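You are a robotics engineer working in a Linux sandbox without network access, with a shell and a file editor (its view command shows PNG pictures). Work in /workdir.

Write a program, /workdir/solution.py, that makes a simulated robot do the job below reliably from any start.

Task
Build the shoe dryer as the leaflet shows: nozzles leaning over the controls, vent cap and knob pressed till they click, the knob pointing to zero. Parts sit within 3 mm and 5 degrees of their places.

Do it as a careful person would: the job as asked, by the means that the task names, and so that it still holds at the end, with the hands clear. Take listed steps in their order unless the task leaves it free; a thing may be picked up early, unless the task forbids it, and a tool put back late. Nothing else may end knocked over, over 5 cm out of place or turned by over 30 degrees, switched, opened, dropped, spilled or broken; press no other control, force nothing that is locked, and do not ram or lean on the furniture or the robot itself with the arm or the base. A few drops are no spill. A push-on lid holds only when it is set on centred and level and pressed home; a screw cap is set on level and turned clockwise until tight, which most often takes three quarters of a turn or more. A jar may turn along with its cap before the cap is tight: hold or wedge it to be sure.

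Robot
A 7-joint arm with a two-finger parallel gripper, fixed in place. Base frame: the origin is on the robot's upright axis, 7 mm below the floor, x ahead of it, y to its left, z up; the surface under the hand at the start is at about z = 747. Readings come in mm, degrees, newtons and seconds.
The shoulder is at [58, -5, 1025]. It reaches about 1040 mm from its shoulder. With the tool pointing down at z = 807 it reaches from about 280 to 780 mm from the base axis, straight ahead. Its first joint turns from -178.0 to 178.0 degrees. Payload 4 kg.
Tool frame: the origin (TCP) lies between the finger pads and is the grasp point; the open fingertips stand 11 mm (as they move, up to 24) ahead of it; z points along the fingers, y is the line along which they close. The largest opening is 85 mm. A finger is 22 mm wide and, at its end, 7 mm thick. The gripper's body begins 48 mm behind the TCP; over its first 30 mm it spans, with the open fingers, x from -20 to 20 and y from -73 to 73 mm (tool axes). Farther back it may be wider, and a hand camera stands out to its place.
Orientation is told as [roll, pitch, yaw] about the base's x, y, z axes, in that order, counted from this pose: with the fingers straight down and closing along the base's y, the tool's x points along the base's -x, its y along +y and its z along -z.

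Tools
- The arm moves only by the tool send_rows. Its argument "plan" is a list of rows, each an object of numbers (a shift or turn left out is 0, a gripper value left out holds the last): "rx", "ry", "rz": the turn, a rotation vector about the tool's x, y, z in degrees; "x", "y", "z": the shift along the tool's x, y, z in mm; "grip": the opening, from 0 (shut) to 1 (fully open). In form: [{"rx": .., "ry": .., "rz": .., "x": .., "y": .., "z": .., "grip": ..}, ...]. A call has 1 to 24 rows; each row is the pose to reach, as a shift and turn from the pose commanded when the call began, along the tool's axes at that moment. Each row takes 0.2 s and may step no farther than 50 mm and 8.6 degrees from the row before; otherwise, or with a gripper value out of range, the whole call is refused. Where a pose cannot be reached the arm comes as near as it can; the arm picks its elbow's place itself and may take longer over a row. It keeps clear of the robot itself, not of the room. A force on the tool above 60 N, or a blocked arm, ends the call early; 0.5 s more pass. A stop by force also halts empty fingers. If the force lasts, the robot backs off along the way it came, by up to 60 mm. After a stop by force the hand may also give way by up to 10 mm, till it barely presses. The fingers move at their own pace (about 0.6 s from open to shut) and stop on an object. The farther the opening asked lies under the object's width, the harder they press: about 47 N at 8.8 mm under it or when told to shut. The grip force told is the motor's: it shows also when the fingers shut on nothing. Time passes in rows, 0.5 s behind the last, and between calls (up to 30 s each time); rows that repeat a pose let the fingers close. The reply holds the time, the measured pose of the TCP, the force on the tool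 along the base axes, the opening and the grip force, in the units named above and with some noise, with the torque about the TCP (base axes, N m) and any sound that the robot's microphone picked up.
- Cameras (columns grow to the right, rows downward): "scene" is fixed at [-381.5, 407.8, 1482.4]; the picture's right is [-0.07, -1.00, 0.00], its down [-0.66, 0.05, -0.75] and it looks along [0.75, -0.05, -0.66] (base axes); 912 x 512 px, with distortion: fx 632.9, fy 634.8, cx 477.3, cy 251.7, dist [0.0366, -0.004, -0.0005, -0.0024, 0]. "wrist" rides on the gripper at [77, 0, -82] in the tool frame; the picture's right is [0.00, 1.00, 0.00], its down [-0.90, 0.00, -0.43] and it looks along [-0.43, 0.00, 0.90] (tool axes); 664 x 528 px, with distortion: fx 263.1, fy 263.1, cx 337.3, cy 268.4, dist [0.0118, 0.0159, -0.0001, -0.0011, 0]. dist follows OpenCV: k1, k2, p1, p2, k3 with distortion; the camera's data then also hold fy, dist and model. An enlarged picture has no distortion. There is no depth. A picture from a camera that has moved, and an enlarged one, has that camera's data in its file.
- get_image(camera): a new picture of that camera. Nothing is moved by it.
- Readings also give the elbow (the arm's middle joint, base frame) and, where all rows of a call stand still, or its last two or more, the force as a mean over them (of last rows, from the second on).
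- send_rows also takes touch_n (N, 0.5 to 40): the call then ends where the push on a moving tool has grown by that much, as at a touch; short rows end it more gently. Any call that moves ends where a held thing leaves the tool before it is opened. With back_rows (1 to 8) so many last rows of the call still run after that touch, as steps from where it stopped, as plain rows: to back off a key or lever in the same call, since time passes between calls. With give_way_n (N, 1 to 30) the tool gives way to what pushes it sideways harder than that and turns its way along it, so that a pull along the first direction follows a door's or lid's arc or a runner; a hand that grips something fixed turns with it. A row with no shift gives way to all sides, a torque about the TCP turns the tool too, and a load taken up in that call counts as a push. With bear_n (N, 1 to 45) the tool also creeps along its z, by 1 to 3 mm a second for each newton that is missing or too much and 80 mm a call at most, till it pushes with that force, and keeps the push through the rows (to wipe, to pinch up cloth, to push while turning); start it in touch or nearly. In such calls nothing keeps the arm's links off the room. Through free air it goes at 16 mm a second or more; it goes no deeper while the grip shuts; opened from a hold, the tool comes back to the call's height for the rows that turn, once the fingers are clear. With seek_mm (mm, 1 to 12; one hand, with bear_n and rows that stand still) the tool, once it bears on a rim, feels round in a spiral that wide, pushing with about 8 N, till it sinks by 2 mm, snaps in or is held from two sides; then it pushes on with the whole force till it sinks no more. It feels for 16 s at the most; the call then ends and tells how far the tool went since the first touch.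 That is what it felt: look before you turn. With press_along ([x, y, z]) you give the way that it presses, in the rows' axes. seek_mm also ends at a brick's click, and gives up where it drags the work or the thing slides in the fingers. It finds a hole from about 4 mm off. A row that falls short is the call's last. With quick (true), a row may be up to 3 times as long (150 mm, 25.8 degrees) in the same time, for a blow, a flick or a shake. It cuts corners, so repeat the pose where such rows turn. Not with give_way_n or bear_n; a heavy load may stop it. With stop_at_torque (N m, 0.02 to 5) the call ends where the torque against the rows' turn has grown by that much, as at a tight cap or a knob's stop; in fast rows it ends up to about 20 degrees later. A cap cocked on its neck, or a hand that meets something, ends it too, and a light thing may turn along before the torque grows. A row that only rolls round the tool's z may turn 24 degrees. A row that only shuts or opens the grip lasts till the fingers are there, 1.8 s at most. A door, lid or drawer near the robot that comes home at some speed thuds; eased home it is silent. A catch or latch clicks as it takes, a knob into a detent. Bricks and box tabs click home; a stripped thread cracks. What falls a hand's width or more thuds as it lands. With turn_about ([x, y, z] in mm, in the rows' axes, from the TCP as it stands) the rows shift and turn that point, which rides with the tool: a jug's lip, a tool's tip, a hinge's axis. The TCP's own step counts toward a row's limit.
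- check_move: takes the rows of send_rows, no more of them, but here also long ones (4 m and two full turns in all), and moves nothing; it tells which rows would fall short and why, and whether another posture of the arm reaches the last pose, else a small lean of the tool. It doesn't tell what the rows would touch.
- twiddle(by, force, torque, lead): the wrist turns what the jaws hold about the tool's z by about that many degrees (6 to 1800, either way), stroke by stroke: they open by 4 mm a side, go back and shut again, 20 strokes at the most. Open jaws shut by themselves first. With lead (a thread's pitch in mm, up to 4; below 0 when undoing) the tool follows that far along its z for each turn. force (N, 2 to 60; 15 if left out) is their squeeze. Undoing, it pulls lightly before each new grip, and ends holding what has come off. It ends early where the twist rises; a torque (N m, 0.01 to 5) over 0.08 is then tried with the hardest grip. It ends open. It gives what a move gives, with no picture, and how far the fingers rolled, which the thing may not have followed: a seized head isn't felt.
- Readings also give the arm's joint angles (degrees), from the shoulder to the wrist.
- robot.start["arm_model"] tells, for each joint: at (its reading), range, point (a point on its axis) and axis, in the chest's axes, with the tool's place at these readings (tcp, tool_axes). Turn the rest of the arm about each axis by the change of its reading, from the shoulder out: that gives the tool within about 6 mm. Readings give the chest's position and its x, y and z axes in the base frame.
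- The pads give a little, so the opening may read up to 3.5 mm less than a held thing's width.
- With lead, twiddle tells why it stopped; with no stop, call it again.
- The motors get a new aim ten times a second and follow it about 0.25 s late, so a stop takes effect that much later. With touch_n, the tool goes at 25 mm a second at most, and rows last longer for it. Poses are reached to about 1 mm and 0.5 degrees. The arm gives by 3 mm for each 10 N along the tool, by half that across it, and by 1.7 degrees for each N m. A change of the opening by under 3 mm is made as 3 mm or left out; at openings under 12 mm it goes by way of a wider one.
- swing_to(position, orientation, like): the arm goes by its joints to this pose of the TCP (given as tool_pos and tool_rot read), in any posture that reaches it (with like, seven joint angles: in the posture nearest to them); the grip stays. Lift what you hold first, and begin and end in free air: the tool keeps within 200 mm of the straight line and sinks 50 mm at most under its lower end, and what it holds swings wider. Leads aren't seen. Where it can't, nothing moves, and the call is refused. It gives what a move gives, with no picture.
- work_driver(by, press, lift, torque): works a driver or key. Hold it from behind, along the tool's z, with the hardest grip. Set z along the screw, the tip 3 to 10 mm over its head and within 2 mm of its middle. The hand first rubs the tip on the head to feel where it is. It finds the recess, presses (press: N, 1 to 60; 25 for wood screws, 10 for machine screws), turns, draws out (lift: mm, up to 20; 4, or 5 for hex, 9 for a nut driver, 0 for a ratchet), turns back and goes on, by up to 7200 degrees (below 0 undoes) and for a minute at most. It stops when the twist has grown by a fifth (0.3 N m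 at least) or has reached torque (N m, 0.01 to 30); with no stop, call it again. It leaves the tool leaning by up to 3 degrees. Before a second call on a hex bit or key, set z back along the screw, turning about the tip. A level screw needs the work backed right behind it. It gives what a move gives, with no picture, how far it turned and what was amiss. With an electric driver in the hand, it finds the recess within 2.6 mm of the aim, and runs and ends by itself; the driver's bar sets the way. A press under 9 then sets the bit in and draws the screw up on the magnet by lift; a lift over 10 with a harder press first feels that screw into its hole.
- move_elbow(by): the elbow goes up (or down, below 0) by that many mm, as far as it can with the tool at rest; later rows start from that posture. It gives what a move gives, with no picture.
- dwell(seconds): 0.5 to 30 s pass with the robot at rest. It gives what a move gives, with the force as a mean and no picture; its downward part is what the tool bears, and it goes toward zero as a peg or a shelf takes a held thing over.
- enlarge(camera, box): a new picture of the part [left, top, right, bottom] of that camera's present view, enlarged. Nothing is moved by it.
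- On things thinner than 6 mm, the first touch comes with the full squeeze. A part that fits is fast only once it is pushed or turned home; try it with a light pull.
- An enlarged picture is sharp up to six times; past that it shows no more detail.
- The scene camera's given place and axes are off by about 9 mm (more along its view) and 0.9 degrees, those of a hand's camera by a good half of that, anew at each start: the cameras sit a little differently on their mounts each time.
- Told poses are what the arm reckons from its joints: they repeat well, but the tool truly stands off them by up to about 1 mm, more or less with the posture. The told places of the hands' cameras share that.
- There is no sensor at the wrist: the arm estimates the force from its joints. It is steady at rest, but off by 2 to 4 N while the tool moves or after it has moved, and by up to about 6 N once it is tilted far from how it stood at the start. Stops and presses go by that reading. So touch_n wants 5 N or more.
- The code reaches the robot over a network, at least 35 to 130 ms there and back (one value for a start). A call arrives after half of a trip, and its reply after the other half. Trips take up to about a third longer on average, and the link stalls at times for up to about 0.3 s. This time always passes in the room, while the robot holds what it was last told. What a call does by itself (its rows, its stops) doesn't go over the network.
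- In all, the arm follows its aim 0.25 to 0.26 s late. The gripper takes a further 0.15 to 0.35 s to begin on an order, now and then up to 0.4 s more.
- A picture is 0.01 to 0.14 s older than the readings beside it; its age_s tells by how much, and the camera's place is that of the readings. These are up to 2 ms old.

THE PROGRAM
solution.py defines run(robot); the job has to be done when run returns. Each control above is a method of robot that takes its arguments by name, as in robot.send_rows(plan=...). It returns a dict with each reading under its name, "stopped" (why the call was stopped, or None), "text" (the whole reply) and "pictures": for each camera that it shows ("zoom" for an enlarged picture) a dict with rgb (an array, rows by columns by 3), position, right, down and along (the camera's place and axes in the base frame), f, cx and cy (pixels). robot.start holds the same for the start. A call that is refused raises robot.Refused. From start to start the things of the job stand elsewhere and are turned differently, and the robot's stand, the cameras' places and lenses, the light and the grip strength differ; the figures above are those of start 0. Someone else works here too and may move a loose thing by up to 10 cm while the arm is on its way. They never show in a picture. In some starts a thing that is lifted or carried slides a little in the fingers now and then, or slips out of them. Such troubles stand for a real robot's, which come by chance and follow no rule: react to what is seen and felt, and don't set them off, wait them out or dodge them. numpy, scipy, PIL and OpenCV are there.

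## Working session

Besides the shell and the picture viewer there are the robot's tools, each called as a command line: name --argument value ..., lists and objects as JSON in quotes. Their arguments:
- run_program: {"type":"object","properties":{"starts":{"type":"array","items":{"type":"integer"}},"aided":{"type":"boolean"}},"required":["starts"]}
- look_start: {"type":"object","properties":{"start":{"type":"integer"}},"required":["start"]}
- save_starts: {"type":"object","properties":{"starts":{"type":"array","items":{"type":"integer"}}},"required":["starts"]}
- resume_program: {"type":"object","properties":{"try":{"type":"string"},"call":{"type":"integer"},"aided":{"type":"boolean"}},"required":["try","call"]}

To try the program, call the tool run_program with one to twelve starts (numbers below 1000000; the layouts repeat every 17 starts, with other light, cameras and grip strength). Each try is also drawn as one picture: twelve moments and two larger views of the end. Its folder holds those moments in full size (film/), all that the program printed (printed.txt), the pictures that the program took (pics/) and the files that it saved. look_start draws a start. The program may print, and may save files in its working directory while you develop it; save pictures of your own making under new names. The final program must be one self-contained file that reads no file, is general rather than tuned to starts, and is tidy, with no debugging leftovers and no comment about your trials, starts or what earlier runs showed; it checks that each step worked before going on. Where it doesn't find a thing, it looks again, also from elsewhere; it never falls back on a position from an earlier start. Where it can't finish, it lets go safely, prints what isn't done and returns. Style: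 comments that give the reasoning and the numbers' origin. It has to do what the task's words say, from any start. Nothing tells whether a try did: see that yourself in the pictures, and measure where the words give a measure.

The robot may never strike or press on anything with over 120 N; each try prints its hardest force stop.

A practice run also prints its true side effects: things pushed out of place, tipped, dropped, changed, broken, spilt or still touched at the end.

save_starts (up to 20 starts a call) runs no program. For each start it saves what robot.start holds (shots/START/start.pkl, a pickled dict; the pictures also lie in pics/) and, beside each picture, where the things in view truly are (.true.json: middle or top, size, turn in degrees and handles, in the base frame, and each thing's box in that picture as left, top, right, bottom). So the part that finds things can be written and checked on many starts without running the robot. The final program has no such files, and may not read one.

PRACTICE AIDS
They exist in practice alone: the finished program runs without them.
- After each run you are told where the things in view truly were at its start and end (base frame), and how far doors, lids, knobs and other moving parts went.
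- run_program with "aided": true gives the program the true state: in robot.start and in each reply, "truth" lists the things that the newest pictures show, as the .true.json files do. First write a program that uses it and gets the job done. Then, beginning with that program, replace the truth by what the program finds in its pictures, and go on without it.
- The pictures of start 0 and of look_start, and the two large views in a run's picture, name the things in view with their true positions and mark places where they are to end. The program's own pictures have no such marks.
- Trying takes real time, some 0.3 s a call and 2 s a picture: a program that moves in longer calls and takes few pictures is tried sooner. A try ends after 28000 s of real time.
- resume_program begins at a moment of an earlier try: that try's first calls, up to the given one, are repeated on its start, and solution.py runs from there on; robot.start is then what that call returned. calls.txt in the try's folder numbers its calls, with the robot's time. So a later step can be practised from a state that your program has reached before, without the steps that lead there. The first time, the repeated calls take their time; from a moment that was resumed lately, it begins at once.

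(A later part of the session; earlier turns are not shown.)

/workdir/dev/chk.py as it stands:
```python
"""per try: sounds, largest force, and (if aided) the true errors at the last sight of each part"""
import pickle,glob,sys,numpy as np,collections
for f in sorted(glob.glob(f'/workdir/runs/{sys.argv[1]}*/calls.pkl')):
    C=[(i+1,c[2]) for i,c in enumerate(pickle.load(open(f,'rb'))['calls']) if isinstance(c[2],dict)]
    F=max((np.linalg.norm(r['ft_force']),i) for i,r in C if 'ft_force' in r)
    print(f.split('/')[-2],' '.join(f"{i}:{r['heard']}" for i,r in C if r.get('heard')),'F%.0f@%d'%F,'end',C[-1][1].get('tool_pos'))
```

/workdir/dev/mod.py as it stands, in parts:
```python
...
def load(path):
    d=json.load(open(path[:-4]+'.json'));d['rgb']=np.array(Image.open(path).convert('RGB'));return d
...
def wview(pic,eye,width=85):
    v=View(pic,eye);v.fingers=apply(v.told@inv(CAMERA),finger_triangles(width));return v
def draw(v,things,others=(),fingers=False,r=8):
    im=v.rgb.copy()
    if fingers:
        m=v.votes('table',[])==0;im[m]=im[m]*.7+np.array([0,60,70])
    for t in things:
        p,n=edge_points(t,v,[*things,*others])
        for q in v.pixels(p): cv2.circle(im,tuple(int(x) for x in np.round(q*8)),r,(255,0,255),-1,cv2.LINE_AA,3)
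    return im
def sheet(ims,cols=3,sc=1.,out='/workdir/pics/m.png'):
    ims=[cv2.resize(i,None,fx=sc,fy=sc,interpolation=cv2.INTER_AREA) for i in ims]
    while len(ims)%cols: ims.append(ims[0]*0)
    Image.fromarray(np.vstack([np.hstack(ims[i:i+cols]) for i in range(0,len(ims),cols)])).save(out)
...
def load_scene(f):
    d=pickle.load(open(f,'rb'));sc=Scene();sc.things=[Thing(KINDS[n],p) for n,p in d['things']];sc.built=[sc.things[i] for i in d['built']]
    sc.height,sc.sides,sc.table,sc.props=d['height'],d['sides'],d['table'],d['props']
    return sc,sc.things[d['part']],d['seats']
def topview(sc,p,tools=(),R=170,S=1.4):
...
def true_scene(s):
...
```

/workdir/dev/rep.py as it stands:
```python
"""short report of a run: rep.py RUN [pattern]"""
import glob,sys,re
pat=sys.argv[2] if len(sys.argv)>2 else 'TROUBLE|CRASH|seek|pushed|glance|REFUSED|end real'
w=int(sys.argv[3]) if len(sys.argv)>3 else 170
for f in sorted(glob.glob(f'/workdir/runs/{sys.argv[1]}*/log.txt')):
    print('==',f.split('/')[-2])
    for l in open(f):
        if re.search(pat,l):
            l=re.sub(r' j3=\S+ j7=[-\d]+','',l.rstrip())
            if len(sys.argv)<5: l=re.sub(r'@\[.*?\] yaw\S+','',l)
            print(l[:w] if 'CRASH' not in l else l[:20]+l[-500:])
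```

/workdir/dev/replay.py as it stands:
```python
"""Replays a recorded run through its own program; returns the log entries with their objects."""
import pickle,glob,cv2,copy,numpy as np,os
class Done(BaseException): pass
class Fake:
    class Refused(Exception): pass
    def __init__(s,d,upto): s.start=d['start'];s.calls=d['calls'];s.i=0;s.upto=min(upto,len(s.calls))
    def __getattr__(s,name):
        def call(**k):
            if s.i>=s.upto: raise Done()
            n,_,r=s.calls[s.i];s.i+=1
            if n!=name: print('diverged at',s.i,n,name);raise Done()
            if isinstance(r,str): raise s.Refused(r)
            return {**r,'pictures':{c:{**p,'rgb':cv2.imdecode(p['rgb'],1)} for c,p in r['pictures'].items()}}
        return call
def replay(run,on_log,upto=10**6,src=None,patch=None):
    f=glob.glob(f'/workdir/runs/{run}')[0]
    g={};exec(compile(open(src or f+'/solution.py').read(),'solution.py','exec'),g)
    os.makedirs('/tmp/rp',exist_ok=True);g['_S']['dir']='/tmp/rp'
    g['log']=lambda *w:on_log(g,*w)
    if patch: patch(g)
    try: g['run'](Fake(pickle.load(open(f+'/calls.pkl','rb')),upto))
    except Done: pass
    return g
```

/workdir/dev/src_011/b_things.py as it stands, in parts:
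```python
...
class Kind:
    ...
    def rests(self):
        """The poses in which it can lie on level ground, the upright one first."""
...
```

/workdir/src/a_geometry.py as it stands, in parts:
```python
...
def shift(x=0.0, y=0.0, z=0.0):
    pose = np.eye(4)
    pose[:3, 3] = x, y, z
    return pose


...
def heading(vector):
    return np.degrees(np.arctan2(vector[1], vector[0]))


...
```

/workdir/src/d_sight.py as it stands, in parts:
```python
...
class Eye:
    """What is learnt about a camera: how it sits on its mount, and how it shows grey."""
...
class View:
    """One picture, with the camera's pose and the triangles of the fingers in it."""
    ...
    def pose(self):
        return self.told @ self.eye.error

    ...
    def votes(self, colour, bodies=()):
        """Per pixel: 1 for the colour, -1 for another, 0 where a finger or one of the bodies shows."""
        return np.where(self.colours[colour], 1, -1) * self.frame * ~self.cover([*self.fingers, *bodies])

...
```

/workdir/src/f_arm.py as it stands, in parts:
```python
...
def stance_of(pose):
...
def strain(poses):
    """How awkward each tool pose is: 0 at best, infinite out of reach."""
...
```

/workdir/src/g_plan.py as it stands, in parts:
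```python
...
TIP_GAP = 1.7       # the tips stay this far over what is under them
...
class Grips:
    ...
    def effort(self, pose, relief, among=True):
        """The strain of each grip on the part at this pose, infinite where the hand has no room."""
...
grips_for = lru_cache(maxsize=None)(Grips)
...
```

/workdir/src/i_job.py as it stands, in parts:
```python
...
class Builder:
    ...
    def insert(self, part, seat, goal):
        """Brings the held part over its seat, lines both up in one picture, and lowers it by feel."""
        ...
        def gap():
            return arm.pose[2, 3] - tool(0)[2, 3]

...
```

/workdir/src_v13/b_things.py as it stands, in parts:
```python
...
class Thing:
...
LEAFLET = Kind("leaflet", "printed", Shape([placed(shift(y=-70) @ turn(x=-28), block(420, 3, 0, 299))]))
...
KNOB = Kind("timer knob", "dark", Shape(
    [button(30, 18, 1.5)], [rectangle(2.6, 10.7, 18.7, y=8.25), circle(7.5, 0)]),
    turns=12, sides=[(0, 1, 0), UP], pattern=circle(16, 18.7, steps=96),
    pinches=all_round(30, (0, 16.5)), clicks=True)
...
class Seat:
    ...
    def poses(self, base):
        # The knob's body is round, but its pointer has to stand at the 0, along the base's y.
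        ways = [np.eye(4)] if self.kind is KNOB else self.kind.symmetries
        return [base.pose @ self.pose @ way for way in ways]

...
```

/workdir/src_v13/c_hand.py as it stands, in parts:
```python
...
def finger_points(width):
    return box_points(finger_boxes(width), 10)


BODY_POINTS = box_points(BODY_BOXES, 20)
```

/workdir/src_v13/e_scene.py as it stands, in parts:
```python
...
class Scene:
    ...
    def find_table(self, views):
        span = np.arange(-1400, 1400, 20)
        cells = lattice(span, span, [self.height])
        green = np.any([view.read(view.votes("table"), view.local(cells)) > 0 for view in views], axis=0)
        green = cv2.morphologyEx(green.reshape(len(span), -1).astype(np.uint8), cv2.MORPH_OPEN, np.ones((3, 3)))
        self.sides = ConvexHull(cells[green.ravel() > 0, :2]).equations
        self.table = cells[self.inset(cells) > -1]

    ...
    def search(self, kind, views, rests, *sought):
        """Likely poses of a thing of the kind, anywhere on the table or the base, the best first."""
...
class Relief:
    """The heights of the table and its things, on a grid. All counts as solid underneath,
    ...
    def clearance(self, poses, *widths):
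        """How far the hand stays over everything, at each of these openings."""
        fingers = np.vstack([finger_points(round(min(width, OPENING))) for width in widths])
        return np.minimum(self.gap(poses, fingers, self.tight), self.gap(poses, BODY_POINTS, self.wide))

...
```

run_program --starts '[114,115,116,117,118,2041,3505,4720,5833,6951,7012,8127]'

```text
start 114: the program ran to its end; ended at 589 s after 300 calls; force stops 0; side effects: none; picture: runs/016_start114/film.png
truly, at the start (base frame, mm): dryer base middle [577.0, 82.0, 790.0], turned -83.0 degrees; drip collar middle [639.0, 404.0, 753.0], turned -57.0 degrees; air duct middle [723.0, -2.0, 798.0], turned -172.0 degrees; nozzle middle [398.0, 506.0, 782.0], turned -56.0 degrees; drip collar middle [757.0, -179.0, 753.0], turned 47.0 degrees; air duct middle [707.0, -78.0, 798.0], turned -119.0 degrees; nozzle middle [470.0, -68.0, 782.0], turned -149.0 degrees; duct bridge middle [411.0, 118.0, 762.0], turned -78.0 degrees; air filter middle [511.0, 423.0, 774.0], turned -80.0 degrees; cedar puck middle [499.0, -170.0, 757.0], turned 16.0 degrees; vent cap middle [716.0, 123.0, 754.0], turned -64.0 degrees; timer knob middle [605.0, 286.0, 755.0], turned -143.0 degrees; leaflet middle [856.0, 215.0, 878.0], turned -82.0 degrees
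truly, at the end (base frame, mm): dryer base middle [577.0, 82.0, 790.0], turned -83.0 degrees; drip collar middle [600.0, 155.0, 805.0], turned -83.0 degrees; air duct middle [617.0, 16.0, 864.0], turned -83.0 degrees; nozzle middle [591.0, 154.0, 930.0], turned -83.0 degrees; drip collar middle [617.0, 16.0, 805.0], turned 97.0 degrees; air duct middle [600.0, 155.0, 864.0], turned -83.0 degrees; nozzle middle [608.0, 16.0, 930.0], turned -83.0 degrees; duct bridge middle [609.0, 86.0, 890.0], turned -83.0 degrees; air filter middle [522.0, 154.0, 792.0], turned -83.0 degrees; vent cap middle [537.0, 77.0, 806.0], turned -89.0 degrees; timer knob middle [543.0, -3.0, 807.0], turned -83.0 degrees
Trying again: the air filter slipped out of the fingers.
Trying again: the duct bridge slipped out of the fingers.
Trying again: the duct bridge does not seem to sit right.
The shoe dryer is built.

start 115: the program ran to its end; ended at 558 s after 305 calls; force stops 0; side effects: none; picture: runs/016_start115/film.png
truly, at the start (base frame, mm): dryer base middle [476.0, 205.0, 788.0], turned -74.0 degrees; drip collar middle [595.0, 346.0, 751.0], turned -81.0 degrees; air duct middle [445.0, 438.0, 797.0], turned -53.0 degrees; nozzle middle [592.0, 564.0, 780.0], turned 73.0 degrees; drip collar middle [645.0, 59.0, 751.0], turned -169.0 degrees; air duct middle [385.0, -64.0, 797.0], turned -11.0 degrees; nozzle middle [536.0, -55.0, 780.0], turned -74.0 degrees; duct bridge middle [279.0, 148.0, 757.0], turned -79.0 degrees; air filter middle [397.0, 532.0, 772.0], turned -80.0 degrees; cedar puck middle [643.0, -165.0, 755.0], turned -109.0 degrees; vent cap middle [358.0, 88.0, 753.0], turned 105.0 degrees; timer knob middle [455.0, 640.0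, 753.0], turned -23.0 degrees
truly, at the end (base frame, mm): dryer base middle [476.0, 205.0, 788.0], turned -74.0 degrees; drip collar middle [488.0, 281.0, 803.0], turned -75.0 degrees; air duct middle [488.0, 281.0, 863.0], turned -74.0 degrees; nozzle middle [479.0, 279.0, 929.0], turned -75.0 degrees; drip collar middle [526.0, 146.0, 803.0], turned -74.0 degrees; air duct middle [526.0, 147.0, 863.0], turned -74.0 degrees; nozzle middle [517.0, 144.0, 929.0], turned -74.0 degrees; duct bridge middle [507.0, 214.0, 889.0], turned 106.0 degrees; air filter middle [411.0, 268.0, 791.0], turned -74.0 degrees; vent cap middle [438.0, 194.0, 805.0], turned 93.0 degrees; timer knob middle [455.0, 116.0, 806.0], turned -74.0 degrees
The shoe dryer is built.

start 116: the program ran to its end; ended at 503 s after 285 calls; force stops 0; side effects: none; picture: runs/016_start116/film.png
truly, at the start (base frame, mm): dryer base middle [408.0, 488.0, 793.0], turned -28.0 degrees; drip collar middle [231.0, 605.0, 756.0], turned 97.0 degrees; air duct middle [132.0, 598.0, 801.0], turned 161.0 degrees; nozzle middle [49.0, 564.0, 785.0], turned 15.0 degrees; drip collar middle [657.0, 406.0, 756.0], turned 162.0 degrees; air duct middle [537.0, 557.0, 801.0], turned -56.0 degrees; nozzle middle [520.0, 273.0, 785.0], turned -29.0 degrees; duct bridge middle [311.0, 383.0, 765.0], turned -43.0 degrees; air filter middle [126.0, 681.0, 777.0], turned -34.0 degrees; cedar puck middle [564.0, 381.0, 760.0], turned 57.0 degrees; vent cap middle [792.0, 481.0, 757.0], turned -15.0 degrees; timer knob middle [321.0, 687.0, 758.0], turned -71.0 degrees
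truly, at the end (base frame, mm): dryer base middle [408.0, 488.0, 793.0], turned -28.0 degrees; drip collar middle [362.0, 550.0, 807.0], turned 152.0 degrees; air duct middle [361.0, 549.0, 867.0], turned 152.0 degrees; nozzle middle [357.0, 541.0, 933.0], turned -28.0 degrees; drip collar middle [485.0, 484.0, 807.0], turned 152.0 degrees; air duct middle [485.0, 483.0, 867.0], turned -28.0 degrees; nozzle middle [480.0, 475.0, 933.0], turned -28.0 degrees; duct bridge middle [423.0, 516.0, 893.0], turned 152.0 degrees; air filter middle [317.0, 484.0, 795.0], turned -28.0 degrees; vent cap middle [389.0, 453.0, 809.0], turned 81.0 degrees; timer knob middle [458.0, 411.0, 810.0], turned -29.0 degrees
Trying again: the drip collar slipped out of the fingers.
The shoe dryer is built.

start 117: the program ran to its end; ended at 671 s after 310 calls; force stops 0; side effects: none; picture: runs/016_start117/film.png
truly, at the start (base frame, mm): dryer base middle [331.0, 507.0, 793.0], turned -125.0 degrees; drip collar middle [494.0, 318.0, 756.0], turned -117.0 degrees; air duct middle [210.0, 680.0, 802.0], turned -69.0 degrees; nozzle middle [9.0, 484.0, 785.0], turned -148.0 degrees; drip collar middle [510.0, 105.0, 756.0], turned -164.0 degrees; air duct middle [487.0, 460.0, 802.0], turned 42.0 degrees; nozzle middle [672.0, 162.0, 785.0], turned 78.0 degrees; duct bridge middle [261.0, 323.0, 765.0], turned -42.0 degrees; air filter middle [157.0, 618.0, 777.0], turned -44.0 degrees; cedar puck middle [530.0, 396.0, 760.0], turned 130.0 degrees; vent cap middle [568.0, 267.0, 758.0], turned -79.0 degrees; timer knob middle [97.0, 501.0, 758.0], turned 166.0 degrees
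truly, at the end (base frame, mm): dryer base middle [331.0, 507.0, 793.0], turned -125.0 degrees; drip collar middle [317.0, 433.0, 808.0], turned -125.0 degrees; air duct middle [317.0, 432.0, 867.0], turned -125.0 degrees; nozzle middle [309.0, 437.0, 934.0], turned -125.0 degrees; drip collar middle [398.0, 546.0, 808.0], turned -125.0 degrees; air duct middle [398.0, 546.0, 867.0], turned 55.0 degrees; nozzle middle [390.0, 551.0, 934.0], turned -124.0 degrees; duct bridge middle [358.0, 489.0, 894.0], turned -125.0 degrees; air filter middle [339.0, 598.0, 795.0], turned -125.0 degrees; vent cap middle [298.0, 530.0, 810.0], turned -66.0 degrees; timer knob middle [249.0, 467.0, 811.0], turned -125.0 degrees
Trying again: the nozzle slipped out of the fingers.
The shoe dryer is built.

start 118: the program ran to its end; ended at 527 s after 285 calls; force stops 0; side effects: none; picture: runs/016_start118/film.png
truly, at the start (base frame, mm): dryer base middle [365.0, 398.0, 783.0], turned -33.0 degrees; drip collar middle [133.0, 483.0, 746.0], turned 80.0 degrees; air duct middle [198.0, 618.0, 791.0], turned 45.0 degrees; nozzle middle [86.0, 719.0, 775.0], turned -79.0 degrees; drip collar middle [643.0, 394.0, 746.0], turned 73.0 degrees; air duct middle [546.0, 153.0, 791.0], turned -88.0 degrees; nozzle middle [711.0, 176.0, 775.0], turned 180.0 degrees; duct bridge middle [303.0, 266.0, 755.0], turned -38.0 degrees; air filter middle [121.0, 593.0, 767.0], turned -36.0 degrees; cedar puck middle [626.0, 216.0, 750.0], turned -108.0 degrees; vent cap middle [478.0, 204.0, 747.0], turned -54.0 degrees; timer knob middle [-27.0, 557.0, 748.0], turned 90.0 degrees
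truly, at the end (base frame, mm): dryer base middle [365.0, 398.0, 783.0], turned -33.0 degrees; drip collar middle [323.0, 464.0, 797.0], turned 147.0 degrees; air duct middle [323.0, 463.0, 857.0], turned -33.0 degrees; nozzle middle [318.0, 456.0, 923.0], turned -33.0 degrees; drip collar middle [441.0, 386.0, 797.0], turned -33.0 degrees; air duct middle [441.0, 387.0, 857.0], turned -33.0 degrees; nozzle middle [435.0, 379.0, 923.0], turned -33.0 degrees; duct bridge middle [382.0, 425.0, 883.0], turned -33.0 degrees; air filter middle [274.0, 402.0, 785.0], turned -33.0 degrees; vent cap middle [343.0, 365.0, 799.0], turned -1.0 degrees; timer knob middle [408.0, 317.0, 800.0], turned -33.0 degrees
Trying again: the drip collar is no longer where it was.
The shoe dryer is built.

start 2041: the program ran to its end; ended at 562 s after 303 calls; force stops 0; side effects: none; picture: runs/016_start2041/film.png
truly, at the start (base frame, mm): dryer base middle [668.0, 238.0, 788.0], turned 32.0 degrees; drip collar middle [614.0, 474.0, 751.0], turned -49.0 degrees; air duct middle [322.0, 499.0, 797.0], turned -138.0 degrees; nozzle middle [322.0, 391.0, 780.0], turned -15.0 degrees; drip collar middle [740.0, -189.0, 751.0], turned 161.0 degrees; air duct middle [865.0, 177.0, 797.0], turned -27.0 degrees; nozzle middle [672.0, 31.0, 780.0], turned 180.0 degrees; duct bridge middle [449.0, 253.0, 756.0], turned -56.0 degrees; air filter middle [445.0, 516.0, 772.0], turned -57.0 degrees; cedar puck middle [564.0, 75.0, 755.0], turned -124.0 degrees; vent cap middle [831.0, -28.0, 753.0], turned -103.0 degrees; timer knob middle [519.0, 414.0, 753.0], turned -179.0 degrees
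truly, at the end (base frame, mm): dryer base middle [668.0, 238.0, 788.0], turned 32.0 degrees; drip collar middle [592.0, 228.0, 803.0], turned -148.0 degrees; air duct middle [592.0, 228.0, 863.0], turned -148.0 degrees; nozzle middle [716.0, 294.0, 929.0], turned 32.0 degrees; drip collar middle [711.0, 302.0, 803.0], turned -148.0 degrees; air duct middle [711.0, 302.0, 863.0], turned 32.0 degrees; nozzle middle [598.0, 221.0, 929.0], turned 32.0 degrees; duct bridge middle [651.0, 265.0, 889.0], turned -148.0 degrees; air filter middle [627.0, 157.0, 790.0], turned -148.0 degrees; vent cap middle [690.0, 204.0, 805.0], turned -58.0 degrees; timer knob middle [760.0, 243.0, 806.0], turned 32.0 degrees
The shoe dryer is built.

start 3505: the program ran to its end; ended at 528 s after 287 calls; force stops 0; side effects: none; picture: runs/016_start3505/film.png
truly, at the start (base frame, mm): dryer base middle [340.0, 432.0, 791.0], turned -34.0 degrees; drip collar middle [165.0, 527.0, 754.0], turned 68.0 degrees; air duct middle [57.0, 409.0, 800.0], turned 4.0 degrees; nozzle middle [1.0, 503.0, 783.0], turned -44.0 degrees; drip collar middle [476.0, 211.0, 754.0], turned -43.0 degrees; air duct middle [546.0, 350.0, 800.0], turned 138.0 degrees; nozzle middle [548.0, 134.0, 783.0], turned 146.0 degrees; duct bridge middle [214.0, 345.0, 763.0], turned -27.0 degrees; air filter middle [55.0, 620.0, 775.0], turned -33.0 degrees; cedar puck middle [631.0, 315.0, 758.0], turned 72.0 degrees; vent cap middle [434.0, 550.0, 756.0], turned 101.0 degrees; timer knob middle [202.0, 759.0, 756.0], turned 119.0 degrees; leaflet middle [495.0, 721.0, 880.0], turned -39.0 degrees
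truly, at the end (base frame, mm): dryer base middle [340.0, 432.0, 791.0], turned -34.0 degrees; drip collar middle [300.0, 498.0, 806.0], turned -34.0 degrees; air duct middle [300.0, 498.0, 865.0], turned -34.0 degrees; nozzle middle [295.0, 490.0, 932.0], turned -34.0 degrees; drip collar middle [417.0, 420.0, 806.0], turned -34.0 degrees; air duct middle [417.0, 420.0, 865.0], turned 146.0 degrees; nozzle middle [411.0, 412.0, 932.0], turned -33.0 degrees; duct bridge middle [359.0, 459.0, 892.0], turned -34.0 degrees; air filter middle [250.0, 437.0, 793.0], turned -34.0 degrees; vent cap middle [318.0, 399.0, 808.0], turned 98.0 degrees; timer knob middle [382.0, 351.0, 809.0], turned -34.0 degrees
Trying again: the drip collar is no longer where it was.
The shoe dryer is built.

start 4720: the program ran to its end; ended at 532 s after 289 calls; force stops 0; side effects: none; picture: runs/016_start4720/film.png
truly, at the start (base frame, mm): dryer base middle [430.0, 467.0, 791.0], turned -128.0 degrees; drip collar middle [177.0, 566.0, 754.0], turned -154.0 degrees; air duct middle [307.0, 613.0, 800.0], turned -64.0 degrees; nozzle middle [54.0, 741.0, 783.0], turned -11.0 degrees; drip collar middle [555.0, 345.0, 754.0], turned -133.0 degrees; air duct middle [758.0, 348.0, 800.0], turned -151.0 degrees; nozzle middle [562.0, 138.0, 783.0], turned 172.0 degrees; duct bridge middle [378.0, 259.0, 758.0], turned -41.0 degrees; air filter middle [94.0, 614.0, 775.0], turned -33.0 degrees; cedar puck middle [555.0, 257.0, 758.0], turned -78.0 degrees; vent cap middle [642.0, 343.0, 756.0], turned 85.0 degrees; timer knob middle [-16.0, 656.0, 756.0], turned 157.0 degrees
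truly, at the end (base frame, mm): dryer base middle [430.0, 467.0, 791.0], turned -128.0 degrees; drip collar middle [499.0, 503.0, 806.0], turned -128.0 degrees; air duct middle [499.0, 503.0, 865.0], turned -128.0 degrees; nozzle middle [491.0, 509.0, 932.0], turned -128.0 degrees; drip collar middle [413.0, 392.0, 806.0], turned -128.0 degrees; air duct middle [413.0, 392.0, 865.0], turned -128.0 degrees; nozzle middle [405.0, 398.0, 932.0], turned -128.0 degrees; duct bridge middle [456.0, 447.0, 892.0], turned 52.0 degrees; air filter middle [442.0, 557.0, 793.0], turned -128.0 degrees; vent cap middle [399.0, 491.0, 808.0], turned -162.0 degrees; timer knob middle [347.0, 431.0, 809.0], turned -127.0 degrees
Trying again: the timer knob is no longer where it was.
The shoe dryer is built.

start 5833: the program ran to its end; ended at 588 s after 298 calls; force stops 0; side effects: none; picture: runs/016_start5833/film.png
truly, at the start (base frame, mm): dryer base middle [421.0, 431.0, 792.0], turned -48.0 degrees; drip collar middle [264.0, 820.0, 755.0], turned -120.0 degrees; air duct middle [202.0, 460.0, 800.0], turned -57.0 degrees; nozzle middle [312.0, 592.0, 784.0], turned 27.0 degrees; drip collar middle [670.0, 120.0, 755.0], turned -98.0 degrees; air duct middle [545.0, 183.0, 800.0], turned 47.0 degrees; nozzle middle [618.0, 364.0, 784.0], turned 149.0 degrees; duct bridge middle [330.0, 342.0, 764.0], turned -46.0 degrees; air filter middle [222.0, 645.0, 776.0], turned -49.0 degrees; cedar puck middle [615.0, 247.0, 759.0], turned -134.0 degrees; vent cap middle [429.0, 188.0, 756.0], turned -151.0 degrees; timer knob middle [486.0, 599.0, 757.0], turned 108.0 degrees
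truly, at the end (base frame, mm): dryer base middle [421.0, 431.0, 792.0], turned -48.0 degrees; drip collar middle [399.0, 505.0, 807.0], turned -48.0 degrees; air duct middle [399.0, 505.0, 866.0], turned -48.0 degrees; nozzle middle [392.0, 499.0, 933.0], turned -48.0 degrees; drip collar middle [492.0, 400.0, 807.0], turned -48.0 degrees; air duct middle [492.0, 400.0, 866.0], turned 132.0 degrees; nozzle middle [485.0, 394.0, 933.0], turned -48.0 degrees; duct bridge middle [445.0, 452.0, 893.0], turned -48.0 degrees; air filter middle [335.0, 459.0, 794.0], turned -48.0 degrees; vent cap middle [392.0, 404.0, 809.0], turned -89.0 degrees; timer knob middle [442.0, 342.0, 810.0], turned -49.0 degrees
Trying again: the nozzle slipped out of the fingers.
The shoe dryer is built.

start 6951: the program ran to its end; ended at 501 s after 275 calls; force stops 0; side effects: none; picture: runs/016_start6951/film.png
truly, at the start (base frame, mm): dryer base middle [331.0, 507.0, 782.0], turned -125.0 degrees; drip collar middle [494.0, 318.0, 745.0], turned -117.0 degrees; air duct middle [210.0, 680.0, 791.0], turned -69.0 degrees; nozzle middle [9.0, 484.0, 774.0], turned -148.0 degrees; drip collar middle [510.0, 105.0, 745.0], turned -164.0 degrees; air duct middle [487.0, 460.0, 791.0], turned 42.0 degrees; nozzle middle [672.0, 162.0, 774.0], turned 78.0 degrees; duct bridge middle [261.0, 323.0, 754.0], turned -42.0 degrees; air filter middle [157.0, 618.0, 766.0], turned -44.0 degrees; cedar puck middle [530.0, 396.0, 749.0], turned 130.0 degrees; vent cap middle [568.0, 267.0, 747.0], turned -79.0 degrees; timer knob middle [97.0, 501.0, 747.0], turned 166.0 degrees
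truly, at the end (base frame, mm): dryer base middle [331.0, 507.0, 782.0], turned -125.0 degrees; drip collar middle [317.0, 432.0, 797.0], turned -125.0 degrees; air duct middle [317.0, 432.0, 857.0], turned -125.0 degrees; nozzle middle [310.0, 438.0, 923.0], turned -125.0 degrees; drip collar middle [398.0, 547.0, 797.0], turned -125.0 degrees; air duct middle [398.0, 546.0, 857.0], turned 55.0 degrees; nozzle middle [390.0, 552.0, 923.0], turned -125.0 degrees; duct bridge middle [358.0, 489.0, 883.0], turned -125.0 degrees; air filter middle [339.0, 598.0, 784.0], turned -125.0 degrees; vent cap middle [298.0, 530.0, 799.0], turned -113.0 degrees; timer knob middle [249.0, 467.0, 800.0], turned -125.0 degrees
The shoe dryer is built.

start 7012: the program ran to its end; ended at 591 s after 310 calls; force stops 0; side effects: none; picture: runs/016_start7012/film.png
truly, at the start (base frame, mm): dryer base middle [410.0, 464.0, 788.0], turned -38.0 degrees; drip collar middle [206.0, 565.0, 751.0], turned 133.0 degrees; air duct middle [255.0, 694.0, 797.0], turned -117.0 degrees; nozzle middle [22.0, 521.0, 780.0], turned -135.0 degrees; drip collar middle [576.0, 353.0, 751.0], turned -177.0 degrees; air duct middle [656.0, 325.0, 797.0], turned 25.0 degrees; nozzle middle [598.0, 208.0, 780.0], turned 156.0 degrees; duct bridge middle [318.0, 343.0, 760.0], turned -32.0 degrees; air filter middle [124.0, 636.0, 772.0], turned -32.0 degrees; cedar puck middle [619.0, 426.0, 755.0], turned 151.0 degrees; vent cap middle [677.0, 158.0, 753.0], turned 72.0 degrees; timer knob middle [44.0, 649.0, 753.0], turned -37.0 degrees
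truly, at the end (base frame, mm): dryer base middle [410.0, 464.0, 788.0], turned -38.0 degrees; drip collar middle [374.0, 533.0, 803.0], turned 143.0 degrees; air duct middle [374.0, 532.0, 863.0], turned -38.0 degrees; nozzle middle [368.0, 525.0, 929.0], turned -38.0 degrees; drip collar middle [485.0, 447.0, 803.0], turned 142.0 degrees; air duct middle [485.0, 447.0, 863.0], turned -38.0 degrees; nozzle middle [479.0, 439.0, 929.0], turned -38.0 degrees; duct bridge middle [429.0, 489.0, 889.0], turned 143.0 degrees; air filter middle [319.0, 475.0, 791.0], turned -38.0 degrees; vent cap middle [385.0, 432.0, 805.0], turned 127.0 degrees; timer knob middle [446.0, 380.0, 806.0], turned -38.0 degrees
Trying again: the nozzle slipped out of the fingers.
The shoe dryer is built.

start 8127: the program ran to its end; ended at 673 s after 254 calls; force stops 0; side effects: none; picture: runs/016_start8127/film.png
truly, at the start (base frame, mm): dryer base middle [668.0, 238.0, 782.0], turned 32.0 degrees; drip collar middle [614.0, 474.0, 745.0], turned -49.0 degrees; air duct middle [322.0, 499.0, 791.0], turned -138.0 degrees; nozzle middle [322.0, 391.0, 774.0], turned -15.0 degrees; drip collar middle [740.0, -189.0, 745.0], turned 161.0 degrees; air duct middle [866.0, 177.0, 791.0], turned -27.0 degrees; nozzle middle [672.0, 31.0, 774.0], turned 180.0 degrees; duct bridge middle [449.0, 253.0, 750.0], turned -56.0 degrees; air filter middle [445.0, 516.0, 766.0], turned -57.0 degrees; cedar puck middle [564.0, 75.0, 749.0], turned -124.0 degrees; vent cap middle [831.0, -28.0, 747.0], turned -103.0 degrees; timer knob middle [519.0, 414.0, 747.0], turned -179.0 degrees
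truly, at the end (base frame, mm): dryer base middle [668.0, 238.0, 782.0], turned 32.0 degrees; drip collar middle [614.0, 474.0, 745.0], turned -49.0 degrees; air duct middle [322.0, 499.0, 791.0], turned -138.0 degrees; nozzle middle [322.0, 391.0, 774.0], turned -15.0 degrees; drip collar middle [740.0, -189.0, 745.0], turned 161.0 degrees; air duct middle [866.0, 177.0, 791.0], turned -27.0 degrees; nozzle middle [672.0, 31.0, 774.0], turned 180.0 degrees; duct bridge middle [449.0, 253.0, 750.0], turned -56.0 degrees; air filter middle [626.0, 157.0, 784.0], turned -148.0 degrees; vent cap middle [690.0, 204.0, 799.0], turned -69.0 degrees; timer knob middle [448.0, 403.0, 747.0], turned 174.0 degrees
Giving up: the timer knob could not be fitted.
Not done: the timer knob is not fitted; the drip collar is not fitted; the drip collar is not fitted; the air duct is not fitted; the air duct is not fitted; the duct bridge is not fitted; the nozzle is not fitted; the nozzle is not fitted.
```

```bash
cd /workdir && python dev/chk.py 016; python dev/rep.py 016_start8127 "knob" 210 x | head -34;  python dev/rep.py 016_start114 "bridge|down" 200 | tail -14
```

```text
016_start114 96:snap 126:snap F5@126 end [512.9, -45.1, 1178.2]
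016_start115 85:snap 117:snap F5@28 end [514.1, -36.8, 1174.1]
016_start116 85:snap 115:snap F3@114 end [271.7, 402.7, 1177.9]
016_start117 85:snap 116:snap F4@116 end [313.5, 378.0, 1179.8]
016_start118 85:snap 116:snap F7@116 end [292.3, 390.9, 1169.1]
016_start2041 85:snap 115:snap F25@115 end [376.8, 326.4, 1174.1]
016_start3505 85:snap 115:snap F4@282 end [433.4, 260.6, 1175.3]
016_start4720 87:snap 132:snap F7@87 end [426.3, 268.9, 1178.3]
016_start5833 85:snap 116:snap F5@116 end [465.3, 205.6, 1178.8]
016_start6951 86:snap 116:snap F5@116 end [305.5, 383.0, 1168.4]
016_start7012 87:snap 118:snap F5@118 end [272.9, 402.1, 1175.1]
016_start8127 87:snap F6@36 end [382.3, 321.1, 1168.4]
== 016_start8127
[20 38s] spot timer knob@[519.8, 415.9, 747.7] yaw16.8 tilt0.0 0.70 0.80
[96 178s]#22 recognise timer knob@[518.8, 414.5, 747.1] yaw3.7 tilt0.5 0.79 0.77 False
[96 178s]#23 top timer knob@[518.8, 414.5, 747.1] yaw3.7 tilt0.5 [0.2, 0.06]
[96 178s] loose timer knob@[518.8, 414.5, 747.7] yaw-179.2 tilt0.0 [-241.0, 172.0, -52.0] [-0.0, -0.0, 149.0]
[97 178s] nudge timer knob@[518.8, 414.5, 747.7] yaw-179.2 tilt0.0 [653.0, 42.0, 767.0, -2.0, -0.0, 0.0] [-30.0, -25.0, 0.0]
[106 207s]#24 recognise timer knob@[495.6, 395.5, 747.2] yaw178.9 tilt0.5 0.97 0.75 True
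[106 207s]#25 top timer knob@[495.6, 395.5, 747.2] yaw178.9 tilt0.5 [0.2, 0.06]
[106 207s] loose timer knob@[495.6, 395.5, 747.7] yaw179.4 tilt0.0 [-264.0, 153.0, -52.0] [-0.0, -0.0, 147.0]
[107 207s] nudge timer knob@[495.6, 395.5, 747.7] yaw179.4 tilt0.0 [623.0, 42.0, 767.0, -2.0, -0.0, 0.0] [-30.0, -25.0, 0.0]
[116 238s]#26 recognise timer knob@[473.4, 375.3, 746.9] yaw179.2 tilt0.6 0.95 0.73 True
[116 238s]#27 top timer knob@[473.4, 375.3, 746.9] yaw179.2 tilt0.6 [0.18, 0.06]
[116 238s] loose timer knob@[473.3, 375.3, 747.7] yaw179.2 tilt0.0 [-287.0, 132.0, -52.0] [-0.0, -0.0, 147.0]
[117 238s] nudge timer knob@[473.3, 375.3, 747.7] yaw179.2 tilt0.0 [558.0, 39.0, 767.0, 1.0, -0.0, 0.0] [-25.0, 30.0, 0.0]
[126 267s]#28 recognise timer knob@[453.6, 400.6, 746.7] yaw173.4 tilt0.4 0.97 0.74 True
[126 267s]#29 top timer knob@[453.6, 400.6, 746.7] yaw173.4 tilt0.4 [0.2, 0.06]
[126 267s] loose timer knob@[453.6, 400.5, 747.7] yaw174.1 tilt0.0 [-306.0, 158.0, -52.0] [-0.0, -0.0, 142.0]
[127 267s] nudge timer knob@[453.6, 400.5, 747.7] yaw174.1 tilt0.0 [560.0, 49.0, 767.0, 1.0, -0.0, 0.0] [30.0, -25.0, 0.0]
[136 297s]#30 recognise timer knob@[477.6, 379.9, 747.3] yaw167.8 tilt0.2 0.94 0.74 True
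[136 297s]#31 top timer knob@[477.6, 379.9, 747.3] yaw167.8 tilt0.2 [0.18, 0.06]
[136 297s] loose timer knob@[477.6, 379.9, 747.7] yaw168.0 tilt0.0 [-282.0, 137.0, -52.0] [-0.0, -0.0, 136.0]
[137 297s] nudge timer knob@[477.6, 379.9, 747.7] yaw168.0 tilt0.0 [564.0, 39.0, 767.0, 1.0, -0.0, 0.0] [-25.0, 30.0, 0.0]
[146 327s]#32 recognise timer knob@[456.9, 404.0, 746.8] yaw173.5 tilt0.3 0.96 0.75 True
[146 327s]#33 top timer knob@[456.9, 404.0, 746.8] yaw173.5 tilt0.3 [0.18, 0.06]
[146 327s] loose timer knob@[456.9, 404.0, 747.7] yaw173.9 tilt0.0 [-303.0, 161.0, -52.0] [-0.0, -0.0, 142.0]
[147 327s] nudge timer knob@[456.9, 404.0, 747.7] yaw173.9 tilt0.0 [565.0, 49.0, 767.0, 1.0, -0.0, 0.0] [30.0, -25.0, 0.0]
[156 358s]#34 recognise timer knob@[480.6, 383.7, 747.0] yaw167.6 tilt0.3 0.94 0.74 True
[156 358s]#35 top timer knob@[480.6, 383.7, 747.0] yaw167.6 tilt0.3 [0.19, 0.06]
[156 358s] loose timer knob@[480.6, 383.7, 747.7] yaw168.1 tilt0.0 [-279.0, 141.0, -52.0] [-0.0, -0.0, 136.0]
[157 358s] nudge timer knob@[480.6, 383.7, 747.7] yaw168.1 tilt0.0 [569.0, 39.0, 767.0, 1.0, -0.0, 0.0] [-25.0, 30.0, 0.0]
[166 388s]#36 recognise timer knob@[459.5, 407.7, 746.7] yaw173.5 tilt0.5 0.94 0.72 True
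[166 388s]#37 top timer knob@[459.5, 407.7, 746.7] yaw173.5 tilt0.5 [0.18, 0.06]
[166 388s] loose timer knob@[459.5, 407.7, 747.7] yaw174.2 tilt0.0 [-300.0, 165.0, -52.0] [-0.0, -0.0, 142.0]
[167 388s] nudge timer knob@[459.5, 407.7, 747.7] yaw174.2 tilt0.0 [569.0, 49.0, 767.0, 1.0, -0.0, 0.0] [30.0, -25.0, 0.0]
[227 421s] TROUBLE the duct bridge slipped out of the fingers
[232 429s]#51 recognise duct bridge tilt178.6 0.87 0.80 True
[233 429s] loose duct bridge tilt180.0 [-181.0, 35.0, -128.0] [-0.02, -0.0, 11.01]
[234 429s] plan duct bridge tilt180.0 44 True [388.0, 18.0, 784.0, 90.0, 0.0, 0.0] [556.0, 9.0, 913.0, 89.0, 0.0, 0.0] [0.0, -0.0, 6.0]
[236 448s]#52 pregrasp duct bridge tilt180.0 0.96 [-0.27, -0.64, -0.8]
[242 458s]#53 in hand duct bridge tilt179.9 0.93 [-0.01, 0.3, -0.11] [-0.0, -0.01, -0.14]
[244 465s] down 0.04 30 [-1.0, -0.3, 1.3] None
[250 474s]#54 recognise duct bridge tilt172.4 0.64 0.62 False
[250 474s] check duct bridge tilt172.4 [-1.01, -0.03, -1.57] [0.79, -7.55, 0.37]
[250 474s] TROUBLE the duct bridge does not seem to sit right
[255 501s]#55 recognise duct bridge tilt0.1 0.89 0.65 False
[255 501s] check duct bridge tilt0.0 [0.14, -0.02, -0.13] [-0.03, -0.0, 0.29]
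[270 534s] down 0.24 22 [-0.9, -0.8, 3.5] None
[292 576s] down -0.19 22 [-1.4, -0.6, 2.2] None
```

```bash
cd /workdir && grep -h -E "leaflet|plan timer" runs/016_start8127/log.txt runs/016_start2041/log.txt runs/014_start103/log.txt | cut -c1-230; cat > dev/t13.py <<'EOF'
import sys,pickle,numpy as np
from replay import replay
g=replay(sys.argv[1],lambda g,*w:None,upto=int(sys.argv[2]))
sc=g['_S']['scene'];part=[t for t in sc.things if t.kind.name==sys.argv[3]][0]
seats=[s for s in g['SEATS'] if s.kind is part.kind][0].poses(sc.built[0])
pickle.dump(dict(things=[(t.kind.name, t.pose) for t in sc.things], part=sc.things.index(part), built=[sc.things.index(t) for t in sc.built], seats=seats, height=sc.height, sides=sc.sides, table=sc.table, props=sc.props), open('/tmp/sc.pkl', 'wb'))
EOF
python dev/t13.py 016_start8127 97 "timer knob"; cat > /tmp/t.py <<'EOF'
import sys;sys.path.insert(0,'/workdir/dev')
from mod import *
sc,p,seats=load_scene('/tmp/sc.pkl');print(sc.things[0].middle,heading(sc.things[0].pose[:,0]))
t,_=true_scene(1);print([(x.middle,heading(x.pose[:,0])) for x in t.things if x.kind is LEAFLET])
R=Relief(sc,p);g=grips_for(KNOB);T=seats[0]@g.poses
for n,s in dict(at=strain(T),up=strain(shift(z=40)@T),b40=strain(T@shift(z=-40)),b60=strain(T@shift(z=-60))).items():
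    print(n,np.isfinite(s).sum(),(np.isfinite(s)&(R.clearance(T,30,42)>TIP_GAP)).sum())
print(np.isfinite(g.effort(seats[0],R)).sum(),np.isfinite(g.effort(p.pose,R)).sum())
ok=np.isfinite(strain(shift(z=40)@T));F=np.vstack([finger_points(30),finger_points(42)])
a,b=R.gap(T,F,R.tight),R.gap(T,BODY_POINTS,R.wide)
for k in np.argsort(-np.minimum(a,b)-1000*ok)[:6]: print(np.round(stance_of(T[k])),a[k],b[k])
Image.fromarray(topview(sc,Thing(KNOB,seats[0]),R=300)).save('/workdir/pics/m.png')
EOF
python /tmp/t.py
```

```text
[9 17s j3=-19 j7=-6]#1 spot leaflet@[774.2, 360.7, 885.6] yaw-92.1 tilt0.0 0.51 0.20
[8 15s j3=38 j7=11]#1 spot leaflet@[886.5, 414.9, 887.1] yaw-57.8 tilt0.0 0.48 0.78
[95 166s j3=7 j7=-20] plan timer knob@[518.7, 414.2, 753.9] yaw-179.1 tilt0.0 30 True [617.0, 42.0, 772.0, 79.0, 3.0, 15.0] [737.0, 19.0, 824.0, -47.0, 10.0, -11.0] [0.45, -0.78, 4.87]
[9 16s j3=-22 j7=-6]#1 spot leaflet@[891.6, 414.4, 863.5] yaw-58.5 tilt0.0 0.51 0.85
[115 204s j3=-14 j7=1] plan timer knob@[519.6, 414.7, 746.8] yaw-179.5 tilt0.0 30 True [618.0, 42.0, 765.0, 79.0, 3.0, 15.0] [738.0, 19.0, 817.0, -48.0, 10.0, -11.0] [0.45, -0.78, 4.87]
[770.92443403 364.80693379 870.36050385] -93.81355494003219
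[]
at 1136 0
up 1182 0
b40 1154 0
b60 1178 0
0 915
[722.  20. 818. -18.  43. -14.] -79.951355 16.965637
[723.  20. 819. -18.  29.  -9.] -81.368225 -14.293945
[720.  20. 812. -18.  43. -14.] -82.593506 17.080994
[726.  19. 822. -18.  43. -14.] -83.24597 19.204407
[720.  20. 812. -18.  43. -14.] -83.30054 16.376831
[724.  20. 817. -18.  43. -14.] -85.88812 13.550354
```

View /workdir/pics/m.png

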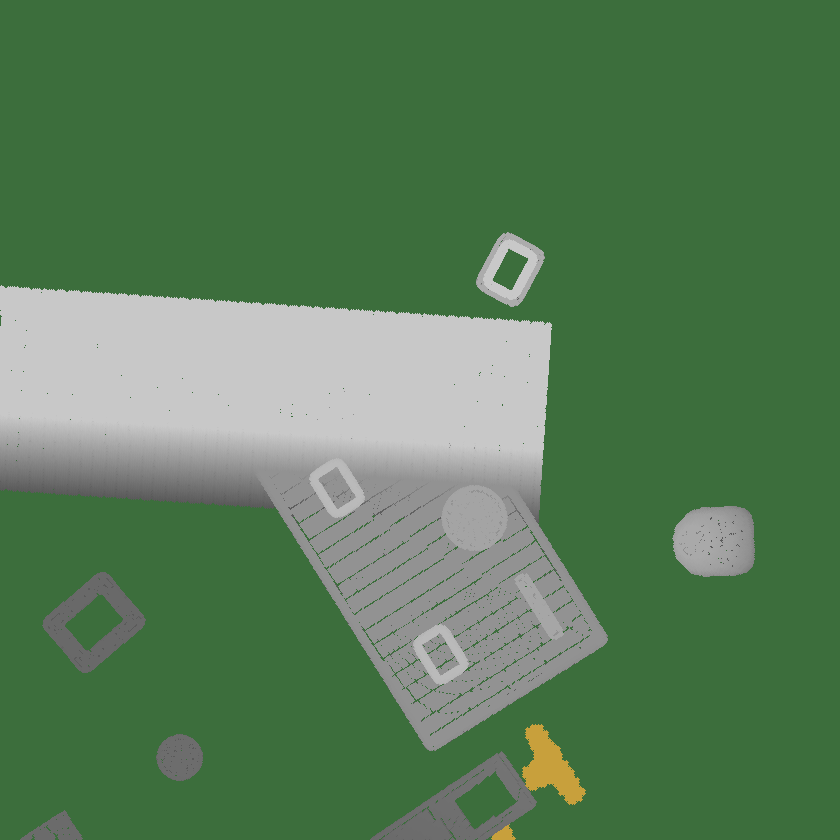

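```bash
cd /workdir && grep -H "spot leaflet" runs/*/log.txt | awk '{print $NF, $(NF-1), $1}' | sed 's/\/log.*//;s/runs\///' | sort -n | awk '{printf "%s %s %s; ", $1,$2,$3} NR==25{exit}'; echo; grep -H "spot leaflet" runs/*/log.txt | wc -l; for k in "dryer base" "filter holder" "air filter" nozzle "duct bridge" "drip collar" "cedar puck" "air duct" "vent cap" "timer knob"; do echo -n "$k: "; grep -H "spot $k" runs/01*/log.txt | awk '{print $NF, $(NF-1), $1}' | sed 's/\/log.*//;s/runs\///' | sort -n | awk '{printf "%s %s %s; ", $1,$2,$3} NR==5{exit}'; echo; done
cat > dev/t14.py <<'EOF'
from mod import *
import os
def survey_cases():
    out={}
    for f in sorted(glob.glob('/workdir/runs/0*/calls.pkl')):
        n=f.split('/')[-2];c=f'/tmp/sv_{n}.pkl'
        if not os.path.exists(c):
            d=pickle.load(open(f,'rb'));R=[x[2] for x in d['calls'][:14] if x[0]=='get_image'][:4]
            pickle.dump(dict(start=d['start'],R=R),open(c,'wb'))
        out[n]=c
    return out
def setup(c):
    d=pickle.load(open(c,'rb'));P=d['start']['pictures'];eye=Eye(P['wrist']);first=wview(P['wrist'],eye);ov=View(P['scene'],Eye(P['scene']))
    views=[wview({**r['pictures']['wrist'],'rgb':cv2.imdecode(r['pictures']['wrist']['rgb'],1)},eye) for r in d['R']]
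    sc=Scene();sc.find_table([ov,first,*views]);return sc,ov,first,views
if __name__=='__main__':
    sc,ov,first,views=setup(survey_cases()[sys.argv[1]])
    found=sc.search(LEAFLET,[*views,ov],LEAFLET.rests[:1])
    for s,p in found[:8]: print(round(s,2),np.round(p[:3,3]),round(heading(p[:,0])))
    ims=[]
    for v,vo in zip([ov,*views],sc.votes([ov,*views],'printed')):
        im=draw(v,[Thing(LEAFLET,found[0][1])]);im[vo>0]=im[vo>0]*.7+np.array([70,0,0]);ims.append(cv2.resize(im,(600,420)))
    sheet(ims)
EOF
python dev/t14.py 016_start8127
```

```text
0.20 0.51 016_start8127; 0.28 0.46 016_start7012; 0.50 0.62 013_start36; 0.54 0.60 013_start50; 0.54 0.63 010_start0; 0.58 0.60 011_start10; 0.58 0.64 016_start118; 0.61 0.62 016_start6951; 0.63 0.57 014_start113; 0.63 0.61 014_start105; 0.64 0.54 013_start39; 0.64 0.58 014_start104; 0.65 0.52 013_start34; 0.65 0.54 014_start109; 0.65 0.58 013_start38; 0.65 0.59 013_start46; 0.66 0.53 011_start5; 0.66 0.57 013_start37; 0.66 0.59 016_start115; 0.66 0.63 012_start23; 0.68 0.58 014_start107; 0.69 0.61 012_start32; 0.69 0.64 011_start7; 0.70 0.59 014_start102; 0.70 0.65 010_start8; 
61
dryer base: 0.41 0.62 013_start39; 0.41 0.69 013_start46; 0.42 0.62 013_start39; 0.43 0.66 010_start8; 0.44 0.70 014_start107; 
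filter holder: 0.60 0.69 013_start39; 0.62 0.71 013_start35; 0.64 0.57 016_start117; 0.64 0.72 010_start8; 0.66 0.49 010_start0; 
air filter: 0.50 0.39 016_start117; 0.50 0.57 010_start2; 0.51 0.56 010_start8; 0.52 0.56 010_start0; 0.56 0.59 010_start16; 
nozzle: 0.55 0.68 014_start102; 0.56 0.72 016_start117; 0.63 0.74 012_start31; 0.67 0.74 013_start35; 0.69 0.74 012_start28; 
duct bridge: 0.54 0.61 016_start115; 0.55 0.62 010_start0; 0.57 0.54 013_start40; 0.62 0.55 011_start5; 0.63 0.57 013_start39; 
drip collar: 0.58 0.64 016_start117; 0.63 0.69 012_start28; 0.63 0.76 013_start35; 0.65 0.69 014_start104; 0.68 0.69 016_start117; 
cedar puck: 0.54 0.54 016_start117; 0.64 0.66 014_start110; 0.70 0.69 014_start104; 0.71 0.65 012_start28; 0.72 0.76 013_start35; 
air duct: 0.39 0.72 016_start117; 0.39 0.74 014_start104; 0.46 0.71 011_start3; 0.46 0.71 012_start28; 0.46 0.74 011_start10; 
vent cap: 0.54 0.65 016_start117; 0.57 0.74 013_start35; 0.60 0.64 014_start110; 0.61 0.69 012_start25; 0.61 0.70 011_start3; 
timer knob: 0.58 0.64 016_start5833; 0.63 0.59 016_start117; 0.63 0.67 013_start35; 0.64 0.63 012_start28; 0.64 0.69 011_start12; 
0.51 [791. 361. 741.] 132
0.47 [791. 361. 741.] 126
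0.45 [769. 361. 741.] -96
0.45 [769. 361. 741.] -90
```

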